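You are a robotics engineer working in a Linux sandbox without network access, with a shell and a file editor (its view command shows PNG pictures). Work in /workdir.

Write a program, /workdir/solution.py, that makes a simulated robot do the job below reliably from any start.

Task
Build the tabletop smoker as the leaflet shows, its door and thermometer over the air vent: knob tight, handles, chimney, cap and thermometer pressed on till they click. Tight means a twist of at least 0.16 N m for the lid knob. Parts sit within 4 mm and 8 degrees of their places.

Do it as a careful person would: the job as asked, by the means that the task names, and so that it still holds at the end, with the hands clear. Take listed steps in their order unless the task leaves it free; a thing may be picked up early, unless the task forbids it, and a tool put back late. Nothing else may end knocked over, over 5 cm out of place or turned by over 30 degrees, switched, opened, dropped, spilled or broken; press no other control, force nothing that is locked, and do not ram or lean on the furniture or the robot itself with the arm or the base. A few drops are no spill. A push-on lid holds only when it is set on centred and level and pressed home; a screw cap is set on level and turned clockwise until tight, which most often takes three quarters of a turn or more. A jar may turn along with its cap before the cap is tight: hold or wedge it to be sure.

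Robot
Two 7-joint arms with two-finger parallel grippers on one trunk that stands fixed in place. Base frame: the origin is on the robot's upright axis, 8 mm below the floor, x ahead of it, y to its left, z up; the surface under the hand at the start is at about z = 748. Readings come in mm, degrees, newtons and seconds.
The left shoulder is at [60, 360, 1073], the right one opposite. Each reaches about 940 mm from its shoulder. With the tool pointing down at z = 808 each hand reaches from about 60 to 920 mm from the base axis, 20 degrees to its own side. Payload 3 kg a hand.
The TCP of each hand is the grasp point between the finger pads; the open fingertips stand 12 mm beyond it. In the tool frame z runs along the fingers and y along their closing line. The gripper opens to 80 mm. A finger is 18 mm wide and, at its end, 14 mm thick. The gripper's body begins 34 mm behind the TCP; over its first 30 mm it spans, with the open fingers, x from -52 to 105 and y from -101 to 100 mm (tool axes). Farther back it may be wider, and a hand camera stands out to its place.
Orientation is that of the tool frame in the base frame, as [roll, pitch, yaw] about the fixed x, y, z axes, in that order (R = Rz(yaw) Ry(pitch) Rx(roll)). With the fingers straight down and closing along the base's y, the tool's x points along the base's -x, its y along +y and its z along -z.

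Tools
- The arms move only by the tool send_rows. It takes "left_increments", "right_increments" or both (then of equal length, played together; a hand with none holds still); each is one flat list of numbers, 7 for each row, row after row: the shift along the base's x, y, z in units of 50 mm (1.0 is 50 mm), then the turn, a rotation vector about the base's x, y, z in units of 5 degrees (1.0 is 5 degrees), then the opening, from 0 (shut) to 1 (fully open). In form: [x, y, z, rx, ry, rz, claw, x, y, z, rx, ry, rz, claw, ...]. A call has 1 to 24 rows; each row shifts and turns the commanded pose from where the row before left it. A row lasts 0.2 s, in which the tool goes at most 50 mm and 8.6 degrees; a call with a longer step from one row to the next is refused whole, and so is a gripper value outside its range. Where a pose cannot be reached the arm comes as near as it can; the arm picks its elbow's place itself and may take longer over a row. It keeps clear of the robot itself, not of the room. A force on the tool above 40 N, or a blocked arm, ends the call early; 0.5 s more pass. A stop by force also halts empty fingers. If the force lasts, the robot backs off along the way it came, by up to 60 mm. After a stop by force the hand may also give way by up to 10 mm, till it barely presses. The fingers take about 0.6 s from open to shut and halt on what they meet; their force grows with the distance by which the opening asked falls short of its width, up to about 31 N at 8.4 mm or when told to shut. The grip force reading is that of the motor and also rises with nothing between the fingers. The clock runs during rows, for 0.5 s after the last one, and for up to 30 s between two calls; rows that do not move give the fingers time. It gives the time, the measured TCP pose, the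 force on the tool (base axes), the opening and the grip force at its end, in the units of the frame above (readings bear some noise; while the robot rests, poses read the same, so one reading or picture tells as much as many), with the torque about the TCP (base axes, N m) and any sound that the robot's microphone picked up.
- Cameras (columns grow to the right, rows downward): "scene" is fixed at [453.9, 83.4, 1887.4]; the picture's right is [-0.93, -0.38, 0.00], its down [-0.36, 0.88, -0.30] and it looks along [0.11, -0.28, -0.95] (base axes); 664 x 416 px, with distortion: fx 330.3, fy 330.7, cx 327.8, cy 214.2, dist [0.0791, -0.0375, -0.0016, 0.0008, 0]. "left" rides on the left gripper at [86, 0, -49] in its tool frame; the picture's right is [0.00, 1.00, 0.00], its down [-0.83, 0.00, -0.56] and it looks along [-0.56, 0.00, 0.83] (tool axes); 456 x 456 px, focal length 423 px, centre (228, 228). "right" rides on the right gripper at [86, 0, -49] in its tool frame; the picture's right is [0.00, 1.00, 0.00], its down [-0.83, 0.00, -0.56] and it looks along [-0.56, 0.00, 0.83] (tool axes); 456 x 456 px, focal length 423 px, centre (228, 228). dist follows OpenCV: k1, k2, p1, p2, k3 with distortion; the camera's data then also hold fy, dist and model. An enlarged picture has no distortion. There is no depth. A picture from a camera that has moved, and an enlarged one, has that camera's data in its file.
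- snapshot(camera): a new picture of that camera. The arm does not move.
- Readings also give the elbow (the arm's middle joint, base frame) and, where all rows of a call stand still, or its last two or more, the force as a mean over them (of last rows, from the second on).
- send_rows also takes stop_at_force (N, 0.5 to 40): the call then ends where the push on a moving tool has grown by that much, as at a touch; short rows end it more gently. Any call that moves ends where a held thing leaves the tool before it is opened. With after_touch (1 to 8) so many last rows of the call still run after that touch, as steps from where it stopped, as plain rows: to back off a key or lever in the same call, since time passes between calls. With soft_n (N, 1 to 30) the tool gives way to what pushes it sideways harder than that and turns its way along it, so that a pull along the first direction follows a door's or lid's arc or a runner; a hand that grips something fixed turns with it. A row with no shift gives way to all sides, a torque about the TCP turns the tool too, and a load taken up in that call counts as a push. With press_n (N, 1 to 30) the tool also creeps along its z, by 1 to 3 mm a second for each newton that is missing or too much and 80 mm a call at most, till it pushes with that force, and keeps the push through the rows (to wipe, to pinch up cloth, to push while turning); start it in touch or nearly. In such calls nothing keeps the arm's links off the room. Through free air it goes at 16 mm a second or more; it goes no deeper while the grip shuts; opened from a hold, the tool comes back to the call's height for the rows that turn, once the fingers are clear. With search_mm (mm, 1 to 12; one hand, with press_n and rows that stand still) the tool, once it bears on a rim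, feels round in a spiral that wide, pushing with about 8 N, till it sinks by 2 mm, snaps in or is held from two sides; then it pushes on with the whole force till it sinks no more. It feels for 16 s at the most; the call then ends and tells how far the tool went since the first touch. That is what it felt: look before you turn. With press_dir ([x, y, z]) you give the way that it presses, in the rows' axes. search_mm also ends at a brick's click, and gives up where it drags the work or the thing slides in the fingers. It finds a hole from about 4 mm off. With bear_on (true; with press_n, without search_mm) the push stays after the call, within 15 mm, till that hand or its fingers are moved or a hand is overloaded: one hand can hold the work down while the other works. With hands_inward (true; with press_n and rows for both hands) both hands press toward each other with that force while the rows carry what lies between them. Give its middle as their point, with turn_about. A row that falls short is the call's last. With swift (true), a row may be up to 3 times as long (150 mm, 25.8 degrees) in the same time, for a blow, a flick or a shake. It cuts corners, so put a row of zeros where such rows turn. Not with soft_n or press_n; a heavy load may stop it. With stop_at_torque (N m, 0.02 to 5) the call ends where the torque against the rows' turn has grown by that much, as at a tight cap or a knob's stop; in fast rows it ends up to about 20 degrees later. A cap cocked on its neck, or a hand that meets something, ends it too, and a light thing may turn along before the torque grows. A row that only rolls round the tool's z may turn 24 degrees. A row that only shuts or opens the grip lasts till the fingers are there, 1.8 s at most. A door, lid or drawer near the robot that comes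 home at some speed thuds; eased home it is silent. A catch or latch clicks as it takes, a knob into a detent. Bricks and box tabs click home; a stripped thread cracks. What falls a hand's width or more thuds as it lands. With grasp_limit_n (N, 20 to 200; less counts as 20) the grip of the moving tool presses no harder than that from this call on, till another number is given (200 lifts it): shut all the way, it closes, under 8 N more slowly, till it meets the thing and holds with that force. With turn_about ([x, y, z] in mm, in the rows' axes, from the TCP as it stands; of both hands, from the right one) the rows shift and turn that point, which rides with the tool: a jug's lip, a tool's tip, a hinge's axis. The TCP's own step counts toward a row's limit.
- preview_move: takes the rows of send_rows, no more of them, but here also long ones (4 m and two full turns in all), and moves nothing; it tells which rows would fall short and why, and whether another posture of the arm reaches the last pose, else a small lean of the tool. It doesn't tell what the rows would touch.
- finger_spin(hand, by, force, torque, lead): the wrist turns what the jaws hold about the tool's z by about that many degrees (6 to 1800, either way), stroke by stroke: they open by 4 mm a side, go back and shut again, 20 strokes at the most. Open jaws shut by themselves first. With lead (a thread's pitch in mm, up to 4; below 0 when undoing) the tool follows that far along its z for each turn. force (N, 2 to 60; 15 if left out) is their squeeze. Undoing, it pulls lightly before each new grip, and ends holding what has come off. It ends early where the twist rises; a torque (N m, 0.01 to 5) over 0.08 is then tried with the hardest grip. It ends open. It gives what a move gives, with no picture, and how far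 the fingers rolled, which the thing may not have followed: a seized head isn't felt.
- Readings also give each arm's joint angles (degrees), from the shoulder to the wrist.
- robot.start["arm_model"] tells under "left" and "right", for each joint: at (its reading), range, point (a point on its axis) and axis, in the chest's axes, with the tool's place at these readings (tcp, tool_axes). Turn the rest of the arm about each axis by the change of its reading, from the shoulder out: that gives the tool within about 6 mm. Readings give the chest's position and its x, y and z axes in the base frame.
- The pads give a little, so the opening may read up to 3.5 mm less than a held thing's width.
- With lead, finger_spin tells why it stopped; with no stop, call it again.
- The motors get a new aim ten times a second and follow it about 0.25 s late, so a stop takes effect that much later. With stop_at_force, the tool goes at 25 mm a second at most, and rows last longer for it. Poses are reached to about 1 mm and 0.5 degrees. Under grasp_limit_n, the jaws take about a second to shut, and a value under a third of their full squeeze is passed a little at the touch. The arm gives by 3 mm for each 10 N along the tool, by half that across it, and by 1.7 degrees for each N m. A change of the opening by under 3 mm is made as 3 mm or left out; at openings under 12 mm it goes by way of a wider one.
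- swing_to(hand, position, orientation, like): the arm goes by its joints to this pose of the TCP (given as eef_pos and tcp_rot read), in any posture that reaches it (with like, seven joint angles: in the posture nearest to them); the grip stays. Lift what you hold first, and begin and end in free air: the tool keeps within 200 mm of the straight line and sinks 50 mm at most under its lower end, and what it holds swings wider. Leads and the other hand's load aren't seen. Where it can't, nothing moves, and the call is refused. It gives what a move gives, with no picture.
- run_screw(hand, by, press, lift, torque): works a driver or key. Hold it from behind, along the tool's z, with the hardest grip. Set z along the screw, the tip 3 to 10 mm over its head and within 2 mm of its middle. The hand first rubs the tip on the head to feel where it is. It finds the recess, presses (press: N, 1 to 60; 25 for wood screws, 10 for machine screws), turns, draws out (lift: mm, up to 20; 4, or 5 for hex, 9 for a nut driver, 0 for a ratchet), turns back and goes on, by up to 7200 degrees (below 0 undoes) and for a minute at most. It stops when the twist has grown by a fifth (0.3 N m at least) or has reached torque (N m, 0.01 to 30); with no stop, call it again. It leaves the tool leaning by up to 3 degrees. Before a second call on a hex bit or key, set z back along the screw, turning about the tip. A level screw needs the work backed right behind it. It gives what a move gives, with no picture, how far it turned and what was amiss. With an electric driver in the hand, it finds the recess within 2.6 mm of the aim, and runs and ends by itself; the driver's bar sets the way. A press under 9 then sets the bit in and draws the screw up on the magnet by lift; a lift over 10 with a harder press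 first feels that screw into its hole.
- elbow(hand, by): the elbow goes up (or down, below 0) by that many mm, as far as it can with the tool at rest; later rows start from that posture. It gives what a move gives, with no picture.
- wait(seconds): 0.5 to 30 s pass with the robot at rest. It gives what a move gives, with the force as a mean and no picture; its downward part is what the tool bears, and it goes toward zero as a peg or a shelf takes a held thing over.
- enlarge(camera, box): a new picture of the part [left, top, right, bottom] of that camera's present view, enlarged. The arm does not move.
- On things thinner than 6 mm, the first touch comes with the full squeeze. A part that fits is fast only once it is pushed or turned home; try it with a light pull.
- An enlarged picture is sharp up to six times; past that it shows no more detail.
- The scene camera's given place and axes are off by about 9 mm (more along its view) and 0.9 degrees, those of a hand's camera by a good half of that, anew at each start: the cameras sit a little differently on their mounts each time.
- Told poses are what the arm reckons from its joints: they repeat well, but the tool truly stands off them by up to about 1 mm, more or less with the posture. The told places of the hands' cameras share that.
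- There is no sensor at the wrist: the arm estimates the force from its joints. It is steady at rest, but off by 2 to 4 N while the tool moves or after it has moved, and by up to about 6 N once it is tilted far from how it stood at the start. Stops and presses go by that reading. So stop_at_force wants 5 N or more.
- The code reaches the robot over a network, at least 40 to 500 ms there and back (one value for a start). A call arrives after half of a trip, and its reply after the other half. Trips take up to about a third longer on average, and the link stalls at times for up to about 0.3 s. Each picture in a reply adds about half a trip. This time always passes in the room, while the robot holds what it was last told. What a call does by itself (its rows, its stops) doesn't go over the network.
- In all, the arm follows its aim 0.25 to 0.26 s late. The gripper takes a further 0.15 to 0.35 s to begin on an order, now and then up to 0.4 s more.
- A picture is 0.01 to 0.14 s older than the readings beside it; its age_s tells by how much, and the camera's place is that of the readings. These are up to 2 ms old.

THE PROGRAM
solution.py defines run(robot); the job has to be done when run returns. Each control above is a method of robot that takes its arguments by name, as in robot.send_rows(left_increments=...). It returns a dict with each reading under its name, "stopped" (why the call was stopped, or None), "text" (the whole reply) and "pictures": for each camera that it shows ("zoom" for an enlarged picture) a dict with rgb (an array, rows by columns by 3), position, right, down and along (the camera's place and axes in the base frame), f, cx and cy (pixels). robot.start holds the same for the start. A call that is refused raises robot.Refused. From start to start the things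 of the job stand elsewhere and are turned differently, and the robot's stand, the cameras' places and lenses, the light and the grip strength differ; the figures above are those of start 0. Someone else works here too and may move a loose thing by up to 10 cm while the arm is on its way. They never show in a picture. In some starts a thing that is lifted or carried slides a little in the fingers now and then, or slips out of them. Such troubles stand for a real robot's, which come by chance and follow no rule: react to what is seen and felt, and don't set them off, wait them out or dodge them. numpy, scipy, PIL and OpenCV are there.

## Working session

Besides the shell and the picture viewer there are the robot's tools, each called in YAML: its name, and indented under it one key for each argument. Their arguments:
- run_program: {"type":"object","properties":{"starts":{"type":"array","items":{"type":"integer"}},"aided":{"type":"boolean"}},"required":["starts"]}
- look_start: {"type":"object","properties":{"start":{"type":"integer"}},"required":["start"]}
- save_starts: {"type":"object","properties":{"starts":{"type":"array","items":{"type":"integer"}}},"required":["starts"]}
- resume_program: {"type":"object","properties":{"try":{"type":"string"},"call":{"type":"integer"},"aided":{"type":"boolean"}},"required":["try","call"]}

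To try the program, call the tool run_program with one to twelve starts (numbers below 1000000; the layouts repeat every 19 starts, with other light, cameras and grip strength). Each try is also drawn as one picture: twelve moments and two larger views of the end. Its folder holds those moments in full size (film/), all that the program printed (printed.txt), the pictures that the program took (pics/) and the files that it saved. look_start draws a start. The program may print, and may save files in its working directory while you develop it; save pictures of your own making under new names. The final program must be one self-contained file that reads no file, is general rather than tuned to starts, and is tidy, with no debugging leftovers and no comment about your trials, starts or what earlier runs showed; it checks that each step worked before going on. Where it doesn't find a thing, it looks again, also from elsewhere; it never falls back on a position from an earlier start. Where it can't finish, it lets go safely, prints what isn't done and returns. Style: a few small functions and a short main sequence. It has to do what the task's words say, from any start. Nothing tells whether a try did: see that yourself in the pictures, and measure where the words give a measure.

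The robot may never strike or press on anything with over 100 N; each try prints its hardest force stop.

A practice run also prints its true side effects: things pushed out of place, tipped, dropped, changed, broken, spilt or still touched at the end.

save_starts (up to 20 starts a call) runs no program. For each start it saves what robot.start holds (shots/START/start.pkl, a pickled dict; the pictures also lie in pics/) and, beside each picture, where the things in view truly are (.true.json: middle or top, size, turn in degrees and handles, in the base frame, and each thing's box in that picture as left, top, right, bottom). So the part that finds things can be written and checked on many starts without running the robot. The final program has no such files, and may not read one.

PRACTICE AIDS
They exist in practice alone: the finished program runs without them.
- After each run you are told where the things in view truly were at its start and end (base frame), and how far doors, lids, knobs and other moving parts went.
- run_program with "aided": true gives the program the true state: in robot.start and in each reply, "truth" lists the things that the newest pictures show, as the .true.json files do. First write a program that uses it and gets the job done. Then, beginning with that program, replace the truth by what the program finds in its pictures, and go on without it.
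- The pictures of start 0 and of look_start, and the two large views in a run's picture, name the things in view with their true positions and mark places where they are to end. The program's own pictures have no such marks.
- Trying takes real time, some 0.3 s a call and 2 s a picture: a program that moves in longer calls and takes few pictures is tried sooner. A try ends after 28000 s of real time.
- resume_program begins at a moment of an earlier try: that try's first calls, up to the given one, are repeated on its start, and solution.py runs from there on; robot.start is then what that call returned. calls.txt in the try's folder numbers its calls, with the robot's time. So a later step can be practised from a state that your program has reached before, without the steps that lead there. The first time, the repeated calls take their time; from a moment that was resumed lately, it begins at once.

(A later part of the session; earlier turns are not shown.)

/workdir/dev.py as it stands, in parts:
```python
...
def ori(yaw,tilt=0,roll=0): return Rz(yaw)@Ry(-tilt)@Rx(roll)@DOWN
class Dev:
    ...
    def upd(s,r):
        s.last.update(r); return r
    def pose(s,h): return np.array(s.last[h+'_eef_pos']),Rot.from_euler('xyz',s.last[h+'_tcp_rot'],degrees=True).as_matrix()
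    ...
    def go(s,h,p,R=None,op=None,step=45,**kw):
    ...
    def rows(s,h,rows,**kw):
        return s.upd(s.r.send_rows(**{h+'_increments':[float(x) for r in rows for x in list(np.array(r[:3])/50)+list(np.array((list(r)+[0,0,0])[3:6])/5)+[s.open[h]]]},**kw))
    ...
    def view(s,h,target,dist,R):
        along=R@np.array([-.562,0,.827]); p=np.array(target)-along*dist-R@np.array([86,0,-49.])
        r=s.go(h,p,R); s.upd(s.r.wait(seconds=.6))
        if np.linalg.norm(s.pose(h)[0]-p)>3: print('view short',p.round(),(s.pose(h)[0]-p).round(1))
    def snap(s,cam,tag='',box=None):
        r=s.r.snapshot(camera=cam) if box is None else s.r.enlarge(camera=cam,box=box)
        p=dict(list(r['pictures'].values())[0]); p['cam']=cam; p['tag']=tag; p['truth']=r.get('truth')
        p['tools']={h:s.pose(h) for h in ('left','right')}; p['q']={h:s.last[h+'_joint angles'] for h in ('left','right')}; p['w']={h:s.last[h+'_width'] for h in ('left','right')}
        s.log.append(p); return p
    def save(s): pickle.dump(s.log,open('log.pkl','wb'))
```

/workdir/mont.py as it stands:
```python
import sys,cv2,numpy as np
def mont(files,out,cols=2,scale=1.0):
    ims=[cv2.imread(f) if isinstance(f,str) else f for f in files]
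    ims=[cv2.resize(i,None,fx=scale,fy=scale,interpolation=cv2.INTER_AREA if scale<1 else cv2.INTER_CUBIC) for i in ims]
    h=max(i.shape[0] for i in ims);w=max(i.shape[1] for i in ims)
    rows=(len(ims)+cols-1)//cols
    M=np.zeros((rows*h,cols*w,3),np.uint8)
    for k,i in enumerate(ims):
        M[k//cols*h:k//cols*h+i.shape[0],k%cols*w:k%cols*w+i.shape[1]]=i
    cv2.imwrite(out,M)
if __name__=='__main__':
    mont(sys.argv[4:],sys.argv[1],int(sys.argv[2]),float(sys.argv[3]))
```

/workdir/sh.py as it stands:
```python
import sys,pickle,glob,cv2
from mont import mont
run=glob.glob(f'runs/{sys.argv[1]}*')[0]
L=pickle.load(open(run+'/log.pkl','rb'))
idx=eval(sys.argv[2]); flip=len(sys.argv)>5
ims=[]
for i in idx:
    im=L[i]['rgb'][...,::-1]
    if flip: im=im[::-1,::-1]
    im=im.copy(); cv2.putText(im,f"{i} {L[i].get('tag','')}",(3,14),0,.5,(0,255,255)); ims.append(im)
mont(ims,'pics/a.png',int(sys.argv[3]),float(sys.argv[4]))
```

```bash
cd /workdir; head -12 runs/005*/printed.txt | cut -c1-110; python3 sh.py 005 "[1,3,5,7,9,11,13,15]" 4 1 f
```

```text
go 3.8 [599.8, -399.3, 1050.7] [180.0, -0.2, 180.0] F [-0.4, -0.8, 0.6] T [0.02, -0.13, 0.1] w 80.0 0.1 q [-1.
wait 5.0 [599.7, -399.1, 1050.5] [-180.0, 0.0, -180.0] F [0.0, -0.9, -0.5] T [0.06, -0.17, 0.13] w 80.0 0.1 q 
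wait 6.2 [599.7, -399.1, 1050.5] [-180.0, 0.0, -180.0] F [0.0, -0.9, -0.5] T [0.05, -0.18, 0.14] w 80.0 0.1 q 
zero 7.1 [599.7, -399.1, 1050.5] [-180.0, 0.0, -180.0] F [0.0, -0.9, -0.5] T [0.07, -0.19, 0.14] w 80.0 0.0 q 
zero 8.0 [599.7, -399.1, 1050.5] [-180.0, 0.0, -180.0] F [0.0, -0.9, -0.5] T [0.05, -0.18, 0.15] w 80.0 0.2 q 
+.3 8.9 [599.7, -399.1, 1050.5] [-180.0, 0.0, -180.0] F [0.0, -0.9, -0.5] T [0.06, -0.18, 0.12] w 80.0 0.1 q [
+.3 9.8 [599.7, -399.1, 1050.5] [-180.0, 0.0, -180.0] F [0.0, -0.9, -0.5] T [0.06, -0.17, 0.13] w 80.0 0.0 q [
+.3 10.7 [601.1, -399.7, 1050.6] [-180.0, 0.0, -180.0] F [0.3, -0.7, 0.3] T [-0.01, -0.1, 0.11] w 80.0 0.0 q [
+.3 11.6 [601.1, -399.6, 1050.4] [-180.0, 0.0, -180.0] F [0.3, -0.7, 0.2] T [0.0, -0.1, 0.09] w 80.0 0.1 q [-1
go 12.5 [600.1, -399.9, 1049.6] [-180.0, 0.0, -180.0] F [0.5, -0.2, -0.6] T [-0.06, -0.04, 0.05] w 80.0 0.1 q 
go 13.4 [599.9, -399.9, 1050.2] [-180.0, 0.0, -180.0] F [1.0, 0.0, -0.3] T [-0.08, 0.0, 0.02] w 80.0 0.1 q [-1
go 14.3 [599.8, -399.9, 1050.1] [-180.0, 0.0, -180.0] F [1.0, 0.0, -0.3] T [-0.05, 0.0, 0.01] w 80.0 0.0 q [-1
```

View /workdir/pics/a.png

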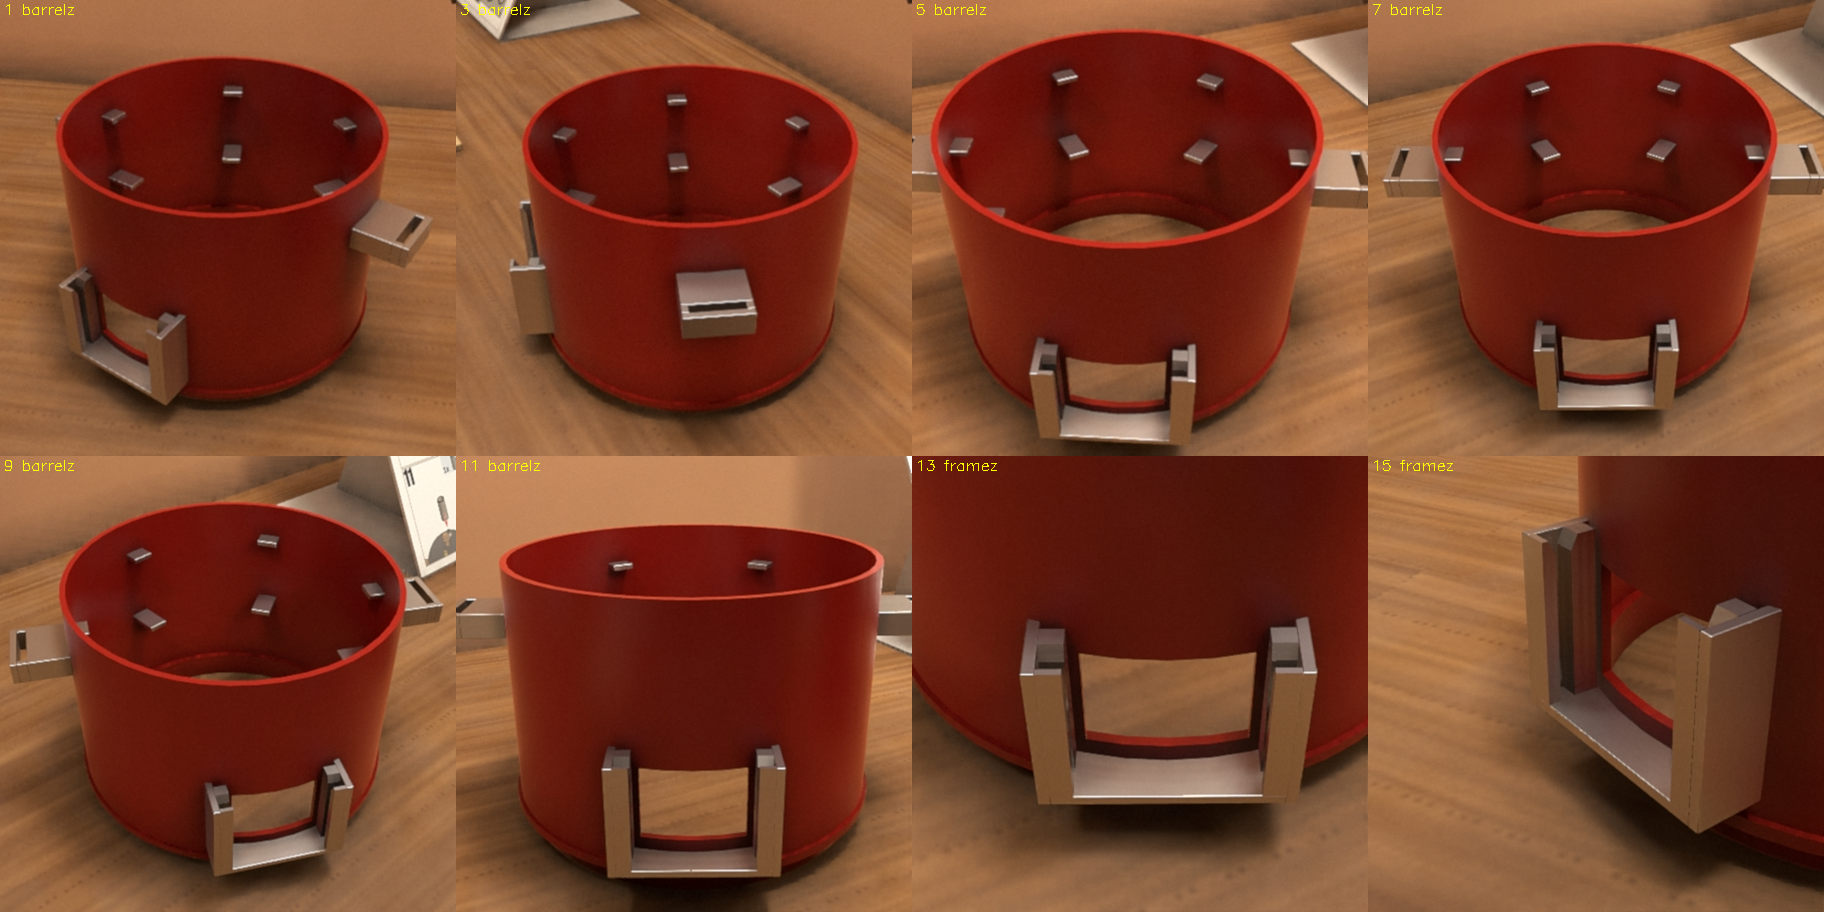

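```bash
cd /workdir; cat > ba.py <<'E'
import pickle,glob,cv2,numpy as np,sys
from scipy.spatial.transform import Rotation as Rot
from scipy.optimize import least_squares
def load(*runs):
    return [p for r in runs for p in pickle.load(open(glob.glob(f'runs/{r}*')[0]+'/log.pkl','rb'))]
def told(p):
    R=np.array([p['right'],p['down'],p['along']]).T; u,_,v=np.linalg.svd(R); return np.array(p['position'],float),u@v
def cam(p,c):
    o,R=told(p); return o+R@c[:3],R@Rot.from_rotvec(c[3:6],degrees=True).as_matrix()
def rays(p,c,uv):
    o,R=cam(p,c); f=p['f']*(1+c[6]/100)
    xy=(uv+OFF-[p['cx'],p['cy']])/f; xy=xy*(1+c[7]/100*(xy**2).sum(1))[:,None]
    d=np.c_[xy,np.ones(len(uv))]@R.T; return o,d/np.linalg.norm(d,axis=1)[:,None]
OFF=0.5
def epi(p,q,cp,cq,a,b):
    o1,d1=rays(p,cp,a);o2,d2=rays(q,cq,b); n=np.cross(d1,d2); n/=np.linalg.norm(n,axis=1)[:,None]; return n@(o2-o1)
def matches(L):
    sift=cv2.SIFT_create(contrastThreshold=.012,edgeThreshold=12); F=[]
    for p in L:
        k,d=sift.detectAndCompute(cv2.cvtColor(p['rgb'],cv2.COLOR_RGB2GRAY),None); F.append((np.array([x.pt for x in k])-.25,np.sqrt(d/d.sum(1,keepdims=True))))
    M=[];z=np.zeros(8)
    for i in range(len(L)):
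        for j in range(i):
            if np.linalg.norm(L[i]['position']-L[j]['position'])<40: continue
            m=[a for a,b in cv2.BFMatcher().knnMatch(F[i][1],F[j][1],k=2) if a.distance<.72*b.distance]
            if len(m)<5: continue
            a=F[i][0][[x.queryIdx for x in m]];b=F[j][0][[x.trainIdx for x in m]]
            ok=(abs(epi(L[i],L[j],z,z,a,b))<(35 if 'scene' in(L[i]['cam'],L[j]['cam']) else 18))&(np.linalg.norm(a-b,axis=1)>3)
            if ok.sum()>=8 and ok.mean()>.4: M.append((i,j,a[ok],b[ok]))
    return M
def solve(L,M,free=1e-3):
    N=['left','right','scene']
    def res(x):
        C=dict(zip(N,x.reshape(3,8)))
        return np.concatenate([epi(L[i],L[j],C[L[i]['cam']],C[L[j]['cam']],a,b)*min(1,(40/len(a))**.5) for i,j,a,b in M]+[(x.reshape(3,8)/[20,20,20,3,3,3,free,free]).ravel()])
    x=np.zeros(24)
    for s in (8,2,.5): x=least_squares(res,x,loss='cauchy',f_scale=s).x
    print(len(M),len(res(x)),'med',np.median(abs(res(x)))); print(x.reshape(3,8).round(2)); return dict(zip(N,x.reshape(3,8)))
if __name__=='__main__':
    L=[p for p in load(*sys.argv[1:]) if 'dist' not in p]; M=matches(L)
    for OFF in (0,.5):
        solve(L,M,5); C=solve(L,M)
    pickle.dump(C,open('cal0.pkl','wb'))
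E
time python3 ba.py 003 004 005; python3 -c "
from ba import *
L=load('005')
for p in L[:4]+L[6:8]:
    o,R=told(p); t,T=p['tools'][p['cam']]; print(T.T@(o-t),(T.T@R).round(4).tolist(),p['f'],p['cx'],p['cy'],p['rgb'].shape)"
```

```text
237 9290 med 0.22339700098092286
[[  2.97   2.03  -1.31   0.05  -0.11   0.46   0.18  -0.2 ]
 [ -5.06  -1.32 -11.1   -0.47  -0.2   -0.15   0.    -0.11]
 [ -4.92  -0.44  16.57   0.27  -0.26  -0.81  -0.46   0.46]]
237 9290 med 0.2255666774379681
[[  2.97   2.11  -0.34   0.07  -0.11   0.46   0.    -0.  ]
 [ -5.11  -1.33 -11.    -0.47  -0.19  -0.15  -0.    -0.  ]
 [ -4.36  -0.04  10.57   0.29  -0.28  -0.81  -0.     0.  ]]
237 9290 med 0.2149043165945674
[[  2.95   1.77  -1.03   0.1   -0.17   0.48   0.2   -0.16]
 [ -5.08  -1.51 -10.74  -0.41  -0.25  -0.14  -0.02   0.  ]
 [ -5.16  -0.57  16.82   0.27  -0.26  -0.81  -0.47   0.44]]
237 9290 med 0.21658221795578098
[[  2.98   1.86  -0.04   0.12  -0.18   0.47   0.    -0.  ]
 [ -5.13  -1.59 -10.79  -0.41  -0.24  -0.13  -0.     0.  ]
 [ -4.71  -0.1   10.76   0.3   -0.28  -0.81  -0.     0.  ]]
[ 85.73017582  -0.82323697 -49.34783921] [[0.0015, -0.8266, -0.5628], [1.0, 0.0019, -0.0002], [0.0013, -0.5628, 0.8266]] 422.8 228.0 228.0 (456, 456, 3)
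[ 85.76241606  -0.72926771 -49.35925607] [[0.0015, -0.8266, -0.5628], [1.0, 0.0019, -0.0002], [0.0012, -0.5628, 0.8266]] 688.6 224.7 241.0 (456, 456, 3)
[ 85.9287353   -0.49279504 -49.51867933] [[0.0016, -0.8279, -0.5608], [1.0, 0.0015, 0.0006], [0.0003, -0.5608, 0.8279]] 422.8 228.0 228.0 (456, 456, 3)
[ 85.9287353   -0.49279504 -49.51867933] [[0.0016, -0.8279, -0.5608], [1.0, 0.0015, 0.0006], [0.0003, -0.5608, 0.8279]] 688.6 224.7 241.0 (456, 456, 3)
[ 85.64948159  -0.37556269 -48.41823269] [[0.0005, -0.8264, -0.563], [1.0, 0.0014, -0.0011], [0.0017, -0.563, 0.8264]] 422.8 228.0 228.0 (456, 456, 3)
[ 85.64948159  -0.37556269 -48.41823269] [[0.0006, -0.8265, -0.563], [1.0, 0.0014, -0.0011], [0.0017, -0.563, 0.8265]] 688.6 224.7 241.0 (456, 456, 3)
real	1m17.227s
user	1m37.915s
sys	0m0.500s
```

```bash
cd /workdir; python3 -c "
from ba import *
L=load('005')[:16:2]+load('003')[:17]
M=np.array([[0,-.827,-.562],[1,0,0],[0,-.562,.827]])
for p in L:
    o,R=told(p); t,T=p['tools'][p['cam']]; print(p['cam'],(T.T@(o-t)).round(2),Rot.from_matrix(T.T@R@M.T).as_rotvec(degrees=True).round(2),(T.T@[0,0,-1]).round(2),t)
for s in range(0,19,4):
    st=pickle.load(open(f'shots/{s}/start.pkl','rb'))
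    for h in ('left','right'):
        o,R=told(st['pictures'][h]); T=Rot.from_euler('xyz',st[h+'_tcp_rot'],degrees=True).as_matrix(); print(s,(T.T@(o-st[h+'_eef_pos'])).round(2),Rot.from_matrix(T.T@R@M.T).as_rotvec(degrees=True).round(2))
"
```

```text
right [ 85.73  -0.82 -49.35] [ 0.07 -0.05 -0.09] [ 0.33 -0.    0.94] [ 688.7  -90.1 1037.7]
right [ 85.93  -0.49 -49.52] [ 0.02  0.09 -0.09] [ 0.35 -0.    0.94] [ 704.9 -277.3 1037.5]
right [ 85.52  -0.42 -49.76] [ 0.11 -0.06 -0.03] [ 0.25 -0.    0.97] [ 797.2  -39.2 1023.7]
left [ 85.65  -0.38 -48.42] [ 0.1  -0.07 -0.03] [ 0.26 -0.    0.97] [ 779.4    2.1 1055.8]
left [ 86.06  -0.46 -48.55] [ 0.03 -0.12 -0.03] [0.29 0.01 0.96] [ 822.3   31.7 1046.4]
left [ 85.83  -0.63 -48.31] [ 0.03 -0.1  -0.07] [0.58 0.   0.82] [767.2  18.4 952.8]
left [ 85.85  -0.48 -48.76] [ 0.09 -0.08 -0.03] [ 0.18 -0.    0.98] [801.3 -28.6 952.2]
left [ 85.79  -0.34 -48.58] [ 0.1   0.03 -0.03] [0.42 0.   0.91] [774.  -90.8 884.6]
right [ 85.28  -1.01 -49.11] [0.11 0.12 0.01] [-0.5  -0.    0.87] [ 440.6 -322.4 1014.1]
right [ 85.7   -0.44 -49.33] [ 0.07  0.   -0.04] [0.17 0.   0.98] [ 295.5 -257.2  973.7]
right [ 85.61  -0.13 -49.35] [0.01 0.17 0.15] [-0.  0.  1.] [ 364.5 -409.8  993.8]
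right [ 85.99  -0.81 -49.3 ] [0.02 0.08 0.11] [ 0. -0.  1.] [ 464.8 -409.3  994. ]
right [ 86.4    0.38 -49.33] [ 0.03 -0.05  0.14] [0.17 0.   0.99] [ 534.6 -387.9  973.1]
right [ 85.4   0.4 -48.9] [-0.17  0.04 -0.03] [0. 0. 1.] [ 640.7 -541.1 1013.4]
right [ 85.76  -0.96 -49.35] [-0.08  0.09 -0.18] [0.17 0.01 0.99] [ 484.  -610.9  993.3]
right [ 8.539e+01  6.000e-02 -4.979e+01] [ 0.06 -0.01 -0.15] [-0.5  -0.    0.87] [ 578.1 -492.7 1033.7]
right [ 86.25  -0.76 -49.76] [ 0.16 -0.1  -0.21] [ 0.18 -0.    0.98] [ 506.6 -363.2  993.7]
right [ 86.16  -0.34 -49.76] [ 0.03 -0.2  -0.04] [0.26 0.   0.97] [ 562.5 -623.3  907.7]
right [ 85.49  -0.35 -49.2 ] [0.11 0.08 0.04] [ 0.18 -0.    0.98] [ 467.1 -703.9  916.7]
right [ 85.49  -0.46 -49.46] [ 0.04 -0.13  0.04] [-0.45  0.01  0.89] [ 571.4 -718.8  928.5]
right [ 85.69  -0.93 -49.53] [0.03 0.06 0.04] [-0.56 -0.    0.83] [ 379.3 -559.2  991.6]
right [ 85.92  -0.43 -49.68] [ 0.08 -0.01 -0.05] [0.17 0.06 0.98] [ 304.  -451.   955.9]
right [ 85.78  -0.62 -49.27] [-0.05 -0.11 -0.06] [0.34 0.   0.94] [ 501.2 -215.2  986.6]
right [ 85.76  -0.58 -49.54] [ 0.14 -0.    0.03] [-0.56 -0.    0.83] [ 687.9 -318.8 1051.1]
right [ 86.52  -0.27 -48.75] [-0.05 -0.05 -0.01] [-0.  0.  1.] [ 600.  -382.7 1034.3]
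0 [ 85.9  -0.7 -48.5] [ 0.13 -0.   -0.09]
0 [ 85.8  -0.9 -49.6] [ 0.09 -0.01 -0.03]
4 [ 85.8  -0.3 -48.4] [0.02 0.03 0.05]
4 [ 86.   -0.6 -49.4] [-0.04  0.01  0.05]
8 [ 85.8  -0.6 -48.4] [ 0.03 -0.01 -0.04]
8 [ 85.77  -0.6  -49.3 ] [ 0.03 -0.03  0.02]
12 [ 85.88  -0.5  -48.45] [ 0.04 -0.05 -0.04]
12 [ 85.6   -0.35 -49.6 ] [ 0.01  0.02 -0.08]
16 [ 85.8   -0.45 -48.3 ] [ 0.01 -0.   -0.02]
16 [ 85.61  -0.65 -49.65] [-0.    0.03  0.  ]
```

```bash
cd /workdir; cat > t1.py <<'E'
import ba
from ba import *
L=[p for p in load('003','004','005') if 'dist' not in p]; M=matches(L); pickle.dump(M,open('m0.pkl','wb'))
M=[m for m in M if L[m[0]]['cam']==L[m[1]]['cam']]
solve(L,M)
old=ba.told
Mo=np.array([[0,-.827,-.562],[1,0,0],[0,-.562,.827]])
def told2(p):
    t,T=p['tools'][p['cam']]; return t+T@[85.8,-.5,-49],T@Mo
ba.told=told2
solve(L,M)
E
python3 t1.py
```

```text
130 6713 med 0.1853352597656242
[[  2.88   2.09  -0.66   0.07  -0.15   0.5    0.     0.  ]
 [ -5.07  -1.49 -10.84  -0.41  -0.26  -0.13   0.    -0.  ]
 [  0.     0.     0.     0.     0.     0.     0.     0.  ]]
130 6713 med 0.3196646252441968
[[  2.9    1.41   0.71   0.06  -0.19   0.56   0.     0.  ]
 [ -4.06  -3.41 -10.28  -0.52  -0.25  -0.26   0.    -0.  ]
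 [  0.     0.     0.     0.     0.     0.     0.     0.  ]]
```

```bash
cd /workdir
cat dev.py > solution.py; cat >> solution.py <<'E'
def run(robot):
    d=Dev(robot); t=time.time()
    h='right'
    S=np.array([520,-200,1020.])
    d.view('left',S-[0,0,15],260,ori(-90,56))
    for name,p,R,op in [('door',(372,-399,822),ori(61),30),('handle',(552,-691,782),ori(-9),36),('knob',(402,-750,776),ori(0),50),('chimney',(437,-284,808),ori(61),50),('cap',(410,-334,776),ori(61),56),
          ('thermo',(467,-231,807),ori(61),56),('pan',(337,-559,806),ori(0),40),('lid',(553,-492,817),ori(-10),30)]:
        p=np.array(p,float)
        d.go(h,[p[0],p[1],1020],R,op); d.go(h,p+[0,0,40]); d.go(h,p+[0,0,20]); d.go(h,p,stop_at_force=8); d.st(h,name)
        d.open[h]=0; d.rows(h,[[0,0,0]]*3); d.st(h,'shut'); p=d.pose(h)[0]
        d.rows(h,[[0,0,10]]*5); d.rows(h,[[0,0,0]]*3); d.st(h,'up'); d.snap(h,name)
        d.go(h,[p[0],p[1],1020])
        big=name in('pan','lid')
        for yaw in (0,90):
            d.go(h,S,ori(yaw)); d.upd(robot.wait(seconds=.5)); q=d.snap('left',name,None if big else [148,148,308,308])
        print([x for x in q['truth'] if x['foot_top_z'][0]>850])
        if name=='door': d.snap('left','hand')
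        d.go(h,[p[0],p[1],1020],R); d.go(h,p+[0,0,50]); d.go(h,p+[0,0,45]); d.go(h,p,stop_at_force=8); d.st(h,'back')
        d.open[h]=op/80; d.rows(h,[[0,0,0]]*3); d.go(h,[p[0],p[1],1020])
    d.go(h,S+[0,-50,0],ori(0),80); d.view('left',S+[0,-50,80],450,ori(-90,56)); d.snap('left','hand')
    d.go(h,S+[0,-50,0],ori(90),80); d.snap('left','hand')
    d.go(h,[400,-500,1100],ori(0))
    d.view('left',(650,-298,810),330,ori(-60,35)); d.snap('left','bowl')
    d.go('left',[400,-100,1050])
    d.save(); print(time.time()-t)
E
```

```text
(no output)
```

run_program:
  starts: [0]
  aided: true

```text
start 0: the program ran to its end; ended at 293 s after 182 calls; force stops 0; side effects: none; picture: runs/006_start0/film.png
truly, at the start (base frame, mm): fire bowl middle [650.0, -298.0, 798.0], turned -119.0 degrees; charcoal basket middle [643.0, -78.0, 769.0], turned -129.0 degrees; hickory chunk middle [516.0, -114.0, 766.0], turned -111.0 degrees; smoker barrel middle [901.0, -166.0, 814.0], turned -144.0 degrees; fire door middle [372.0, -399.0, 792.0], turned -119.0 degrees; water pan middle [337.0, -559.0, 780.0], turned -125.0 degrees; cooking grate middle [705.0, 111.0, 761.0], turned -109.0 degrees; smoker lid middle [553.0, -492.0, 783.0], turned -100.0 degrees; side handle middle [552.0, -691.0, 771.0], turned -99.0 degrees; side handle middle [544.0, -741.0, 771.0], turned -99.0 degrees; chimney middle [437.0, -284.0, 788.0], turned -119.0 degrees; chimney cap middle [410.0, -334.0, 772.0], turned -119.0 degrees; lid thermometer middle [467.0, -231.0, 784.0], turned -119.0 degrees; parts stand middle [415.0, -323.0, 771.0], turned -119.0 degrees
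truly, at the end (base frame, mm): fire bowl middle [650.0, -298.0, 798.0], turned -119.0 degrees; charcoal basket middle [643.0, -78.0, 769.0], turned -129.0 degrees; hickory chunk middle [516.0, -114.0, 766.0], turned -111.0 degrees; smoker barrel middle [901.0, -166.0, 814.0], turned -144.0 degrees; fire door middle [375.0, -401.0, 792.0], turned -119.0 degrees; water pan middle [337.0, -559.0, 780.0], turned -125.0 degrees; cooking grate middle [705.0, 111.0, 761.0], turned -109.0 degrees; smoker lid middle [553.0, -493.0, 783.0], turned -102.0 degrees; side handle middle [553.0, -690.0, 771.0], turned -99.0 degrees; side handle middle [544.0, -740.0, 771.0], turned -98.0 degrees; chimney middle [437.0, -284.0, 788.0], turned -119.0 degrees; chimney cap middle [411.0, -334.0, 772.0], turned -119.0 degrees; lid thermometer middle [468.0, -232.0, 784.0], turned -119.0 degrees; parts stand middle [415.0, -323.0, 771.0], turned -119.0 degrees; handle rest middle [548.0, -715.0, 758.0], turned -99.0 degrees
 -231.3, 806.4] [-179.9, 0.0, -119.0] F [0.0, 0.3, 0.8] T [-0.07, -0.18, 0.07] w 34.9 30.5 q [-8.0, 15.2, 21.7, 149.7, -19.6, 17.0, -29.2] []
up 188.3 [468.0, -230.5, 856.2] [-179.9, 0.0, -119.0] F [0.5, 0.1, -1.6] T [0.1, -0.1, 0.16] w 34.9 30.6 q [-12.4, 5.6, 28.8, 151.2, -6.8, 24.0, -38.5] []
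[{'name': 'lid thermometer', 'centre': [519.0, -201.0, 998.0], 'size': [36.0, 36.0, 52.0], 'yaw': -91.0, 'tilt': 2, 'foot_top_z': [971.0, 1025.0]}]
STOP stopped in row 2 (right hand): the force on the tool changed by as much as was asked; the commanded pose now lies on the row's line, as far along as the tool got
back 205.5 [468.5, -231.7, 806.5] [-180.0, 0.2, -118.8] F [-0.2, 0.2, 2.1] T [0.04, -0.19, -0.11] w 34.9 31.2 q [-15.1, 16.2, 27.6, 149.4, -24.7, 17.6, -26.0] ["stopped in row 2 (right hand): the force on the tool changed by as much as was asked; the commanded pose now lies on the row's line, as far along as the tool got"]
pan 215.0 [337.5, -558.8, 806.1] [179.8, 0.0, -179.9] F [0.3, 0.3, 1.5] T [-0.15, -0.12, 0.01] w 39.8 0.0 q [-50.2, 5.7, 12.6, 165.4, -6.8, 9.2, -31.0] []
shut 216.9 [337.4, -559.0, 806.1] [179.8, 0.0, -180.0] F [0.1, 0.4, 1.8] T [-0.12, -0.21, 0.04] w 17.4 31.0 q [-50.3, 5.7, 12.6, 165.5, -6.7, 9.1, -31.1] []
up 219.9 [337.7, -559.5, 855.7] [179.8, 0.0, 180.0] F [0.8, -0.1, -1.6] T [0.04, 0.05, 0.07] w 17.4 31.2 q [-54.9, -6.8, 21.2, 166.6, 7.7, 20.1, -41.2] []
[{'name': 'water pan', 'centre': [519.0, -200.0, 994.0], 'size': [147.0, 147.0, 64.0], 'yaw': -35.0, 'tilt': 0, 'foot_top_z': [961.0, 1026.0]}]
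back 238.2 [337.2, -559.2, 806.1] [-179.9, 0.0, 179.8] F [-0.7, -1.4, 3.9] T [0.29, -0.18, 0.05] w 17.4 30.7 q [-70.0, 6.7, 28.9, 165.0, -20.3, 9.6, -21.0] []
lid 247.5 [552.1, -492.3, 816.6] [180.0, 0.0, 170.0] F [-3.4, 1.5, 10.2] T [-0.03, 0.01, 0.15] w 29.4 0.2 q [-55.2, 26.6, 36.7, 133.3, -33.4, 29.0, 18.5] []
shut 249.2 [552.2, -492.3, 816.6] [180.0, 0.0, 170.0] F [0.7, 0.3, 1.2] T [0.01, -0.05, 0.23] w 5.4 31.2 q [-55.2, 26.5, 36.7, 133.3, -33.4, 29.0, 18.5] []
up 252.3 [552.2, -492.4, 866.7] [180.0, 0.0, 170.0] F [0.2, -1.0, -5.2] T [0.04, -0.06, -0.05] w 5.4 31.0 q [-62.0, 19.6, 45.0, 134.7, -25.2, 33.8, 12.7] []
[{'name': 'smoker lid', 'centre': [520.0, -198.0, 986.0], 'size': [182.0, 182.0, 70.0], 'yaw': -2.0, 'tilt': 0, 'foot_top_z': [951.0, 1022.0]}]
back 272.0 [552.6, -493.0, 817.2] [-179.9, 0.3, 170.1] F [-0.6, -0.1, -2.1] T [0.03, -0.15, 0.07] w 5.4 31.0 q [-54.0, 26.0, 35.4, 133.5, -32.6, 28.4, 17.8] []
361.21621441841125
```

```bash
cd /workdir; sed 's/ q \[[^]]*\]//' runs/006*/printed.txt | grep -v '^shut' | cut -c1-200 | head -24; python3 sh.py 006 "[1,2,5,6,8,11,14,17,20,23,25,26]" 4 1 f
```

```text
door 11.9 [372.1, -398.5, 821.9] [-179.8, 0.0, -118.9] F [0.4, 1.0, 1.4] T [-0.14, -0.1, 0.13] w 30.1 0.1 []
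up 16.6 [371.6, -398.4, 872.1] [-179.8, 0.0, -118.9] F [0.8, -0.3, -0.5] T [-0.09, -0.07, 0.05] w 8.3 31.1 []
[{'name': 'fire door', 'centre': [520.0, -200.0, 990.0], 'size': [60.0, 9.0, 68.0], 'yaw': -90.0, 'tilt': 0, 'foot_top_z': [956.0, 1024.0]}]
back 34.1 [372.2, -398.3, 822.3] [-179.9, -0.2, -118.9] F [-0.6, -0.2, 1.3] T [0.0, -0.18, 0.08] w 8.3 30.2 []
handle 44.1 [551.4, -690.9, 781.1] [-180.0, 0.0, 171.1] F [0.1, -0.6, 1.0] T [0.09, -0.09, 0.06] w 36.5 0.1 []
up 48.8 [551.5, -690.5, 831.5] [-180.0, 0.0, 171.1] F [1.1, 0.5, -0.4] T [-0.1, 0.0, -0.14] w 16.0 30.9 []
[{'name': 'side handle', 'centre': [519.0, -198.0, 1010.0], 'size': [16.0, 70.0, 31.0], 'yaw': 0.0, 'tilt': 0, 'foot_top_z': [994.0, 1025.0]}]
back 69.6 [551.9, -689.9, 780.6] [179.9, 0.1, 171.4] F [0.7, 0.3, 1.7] T [-0.01, 0.12, 0.1] w 16.0 30.9 []
knob 78.8 [402.2, -749.7, 775.4] [-179.8, -0.1, 179.8] F [0.1, -0.7, 1.3] T [-0.12, -0.15, 0.18] w 49.9 0.0 []
up 83.7 [401.9, -749.8, 825.7] [-179.8, -0.1, 179.8] F [1.2, -0.4, -1.6] T [-0.07, 0.07, -0.03] w 29.0 30.8 []
[{'name': 'lid knob', 'centre': [521.0, -201.0, 1010.0], 'size': [30.0, 30.0, 34.0], 'yaw': -136.0, 'tilt': 0, 'foot_top_z': [993.0, 1027.0]}]
back 105.0 [401.8, -749.8, 775.3] [-179.9, 0.1, -179.9] F [-0.1, -0.2, 2.7] T [0.17, -0.1, 0.18] w 29.0 30.7 []
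chimney 117.1 [436.6, -284.2, 807.7] [-179.8, 0.2, -119.0] F [0.6, -1.0, 1.6] T [0.06, -0.04, 0.02] w 49.9 0.0 []
up 122.0 [436.8, -284.0, 857.8] [-179.8, 0.2, -119.0] F [0.6, 0.1, -1.9] T [-0.06, -0.08, -0.03] w 27.0 31.1 []
[{'name': 'chimney', 'centre': [519.0, -200.0, 1001.0], 'size': [27.0, 27.0, 60.0], 'yaw': -91.0, 'tilt': 0, 'foot_top_z': [970.0, 1031.0]}]
back 140.1 [436.1, -284.3, 807.7] [180.0, 0.0, -118.6] F [-0.4, -0.7, 2.0] T [0.04, -0.1, 0.05] w 27.0 31.2 []
cap 149.2 [411.2, -334.5, 776.7] [180.0, 0.0, -119.0] F [1.3, -1.0, 1.9] T [0.03, 0.1, 0.09] w 56.0 0.1 []
up 154.4 [410.8, -334.4, 826.3] [180.0, 0.0, -119.0] F [1.6, -0.2, -1.7] T [0.09, 0.12, -0.05] w 37.0 31.5 []
[{'name': 'chimney cap', 'centre': [520.0, -200.0, 1016.0], 'size': [38.0, 38.0, 28.0], 'yaw': -90.0, 'tilt': 1, 'foot_top_z': [1001.0, 1030.0]}]
STOP stopped in row 2 (right hand): the force on the tool changed by as much as was asked; the commanded pose now lies on the row's line, as far along as the tool got
back 172.4 [410.9, -334.5, 776.4] [-179.9, 0.3, -118.5] F [0.4, -0.6, 0.8] T [-0.07, -0.06, 0.13] w 37.0 30.7 ["stopped in row 2 (right hand): the force on the tool changed by as much as was asked; th
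thermo 183.6 [468.2, -231.2, 806.5] [-179.9, 0.0, -119.1] F [0.0, 0.3, 0.9] T [-0.07, -0.18, 0.08] w 55.8 0.1 []
up 188.3 [468.0, -230.5, 856.2] [-179.9, 0.0, -119.0] F [0.5, 0.1, -1.6] T [0.1, -0.1, 0.16] w 34.9 30.6 []
[{'name': 'lid thermometer', 'centre': [519.0, -201.0, 998.0], 'size': [36.0, 36.0, 52.0], 'yaw': -91.0, 'tilt': 2, 'foot_top_z': [971.0, 1025.0]}]
```

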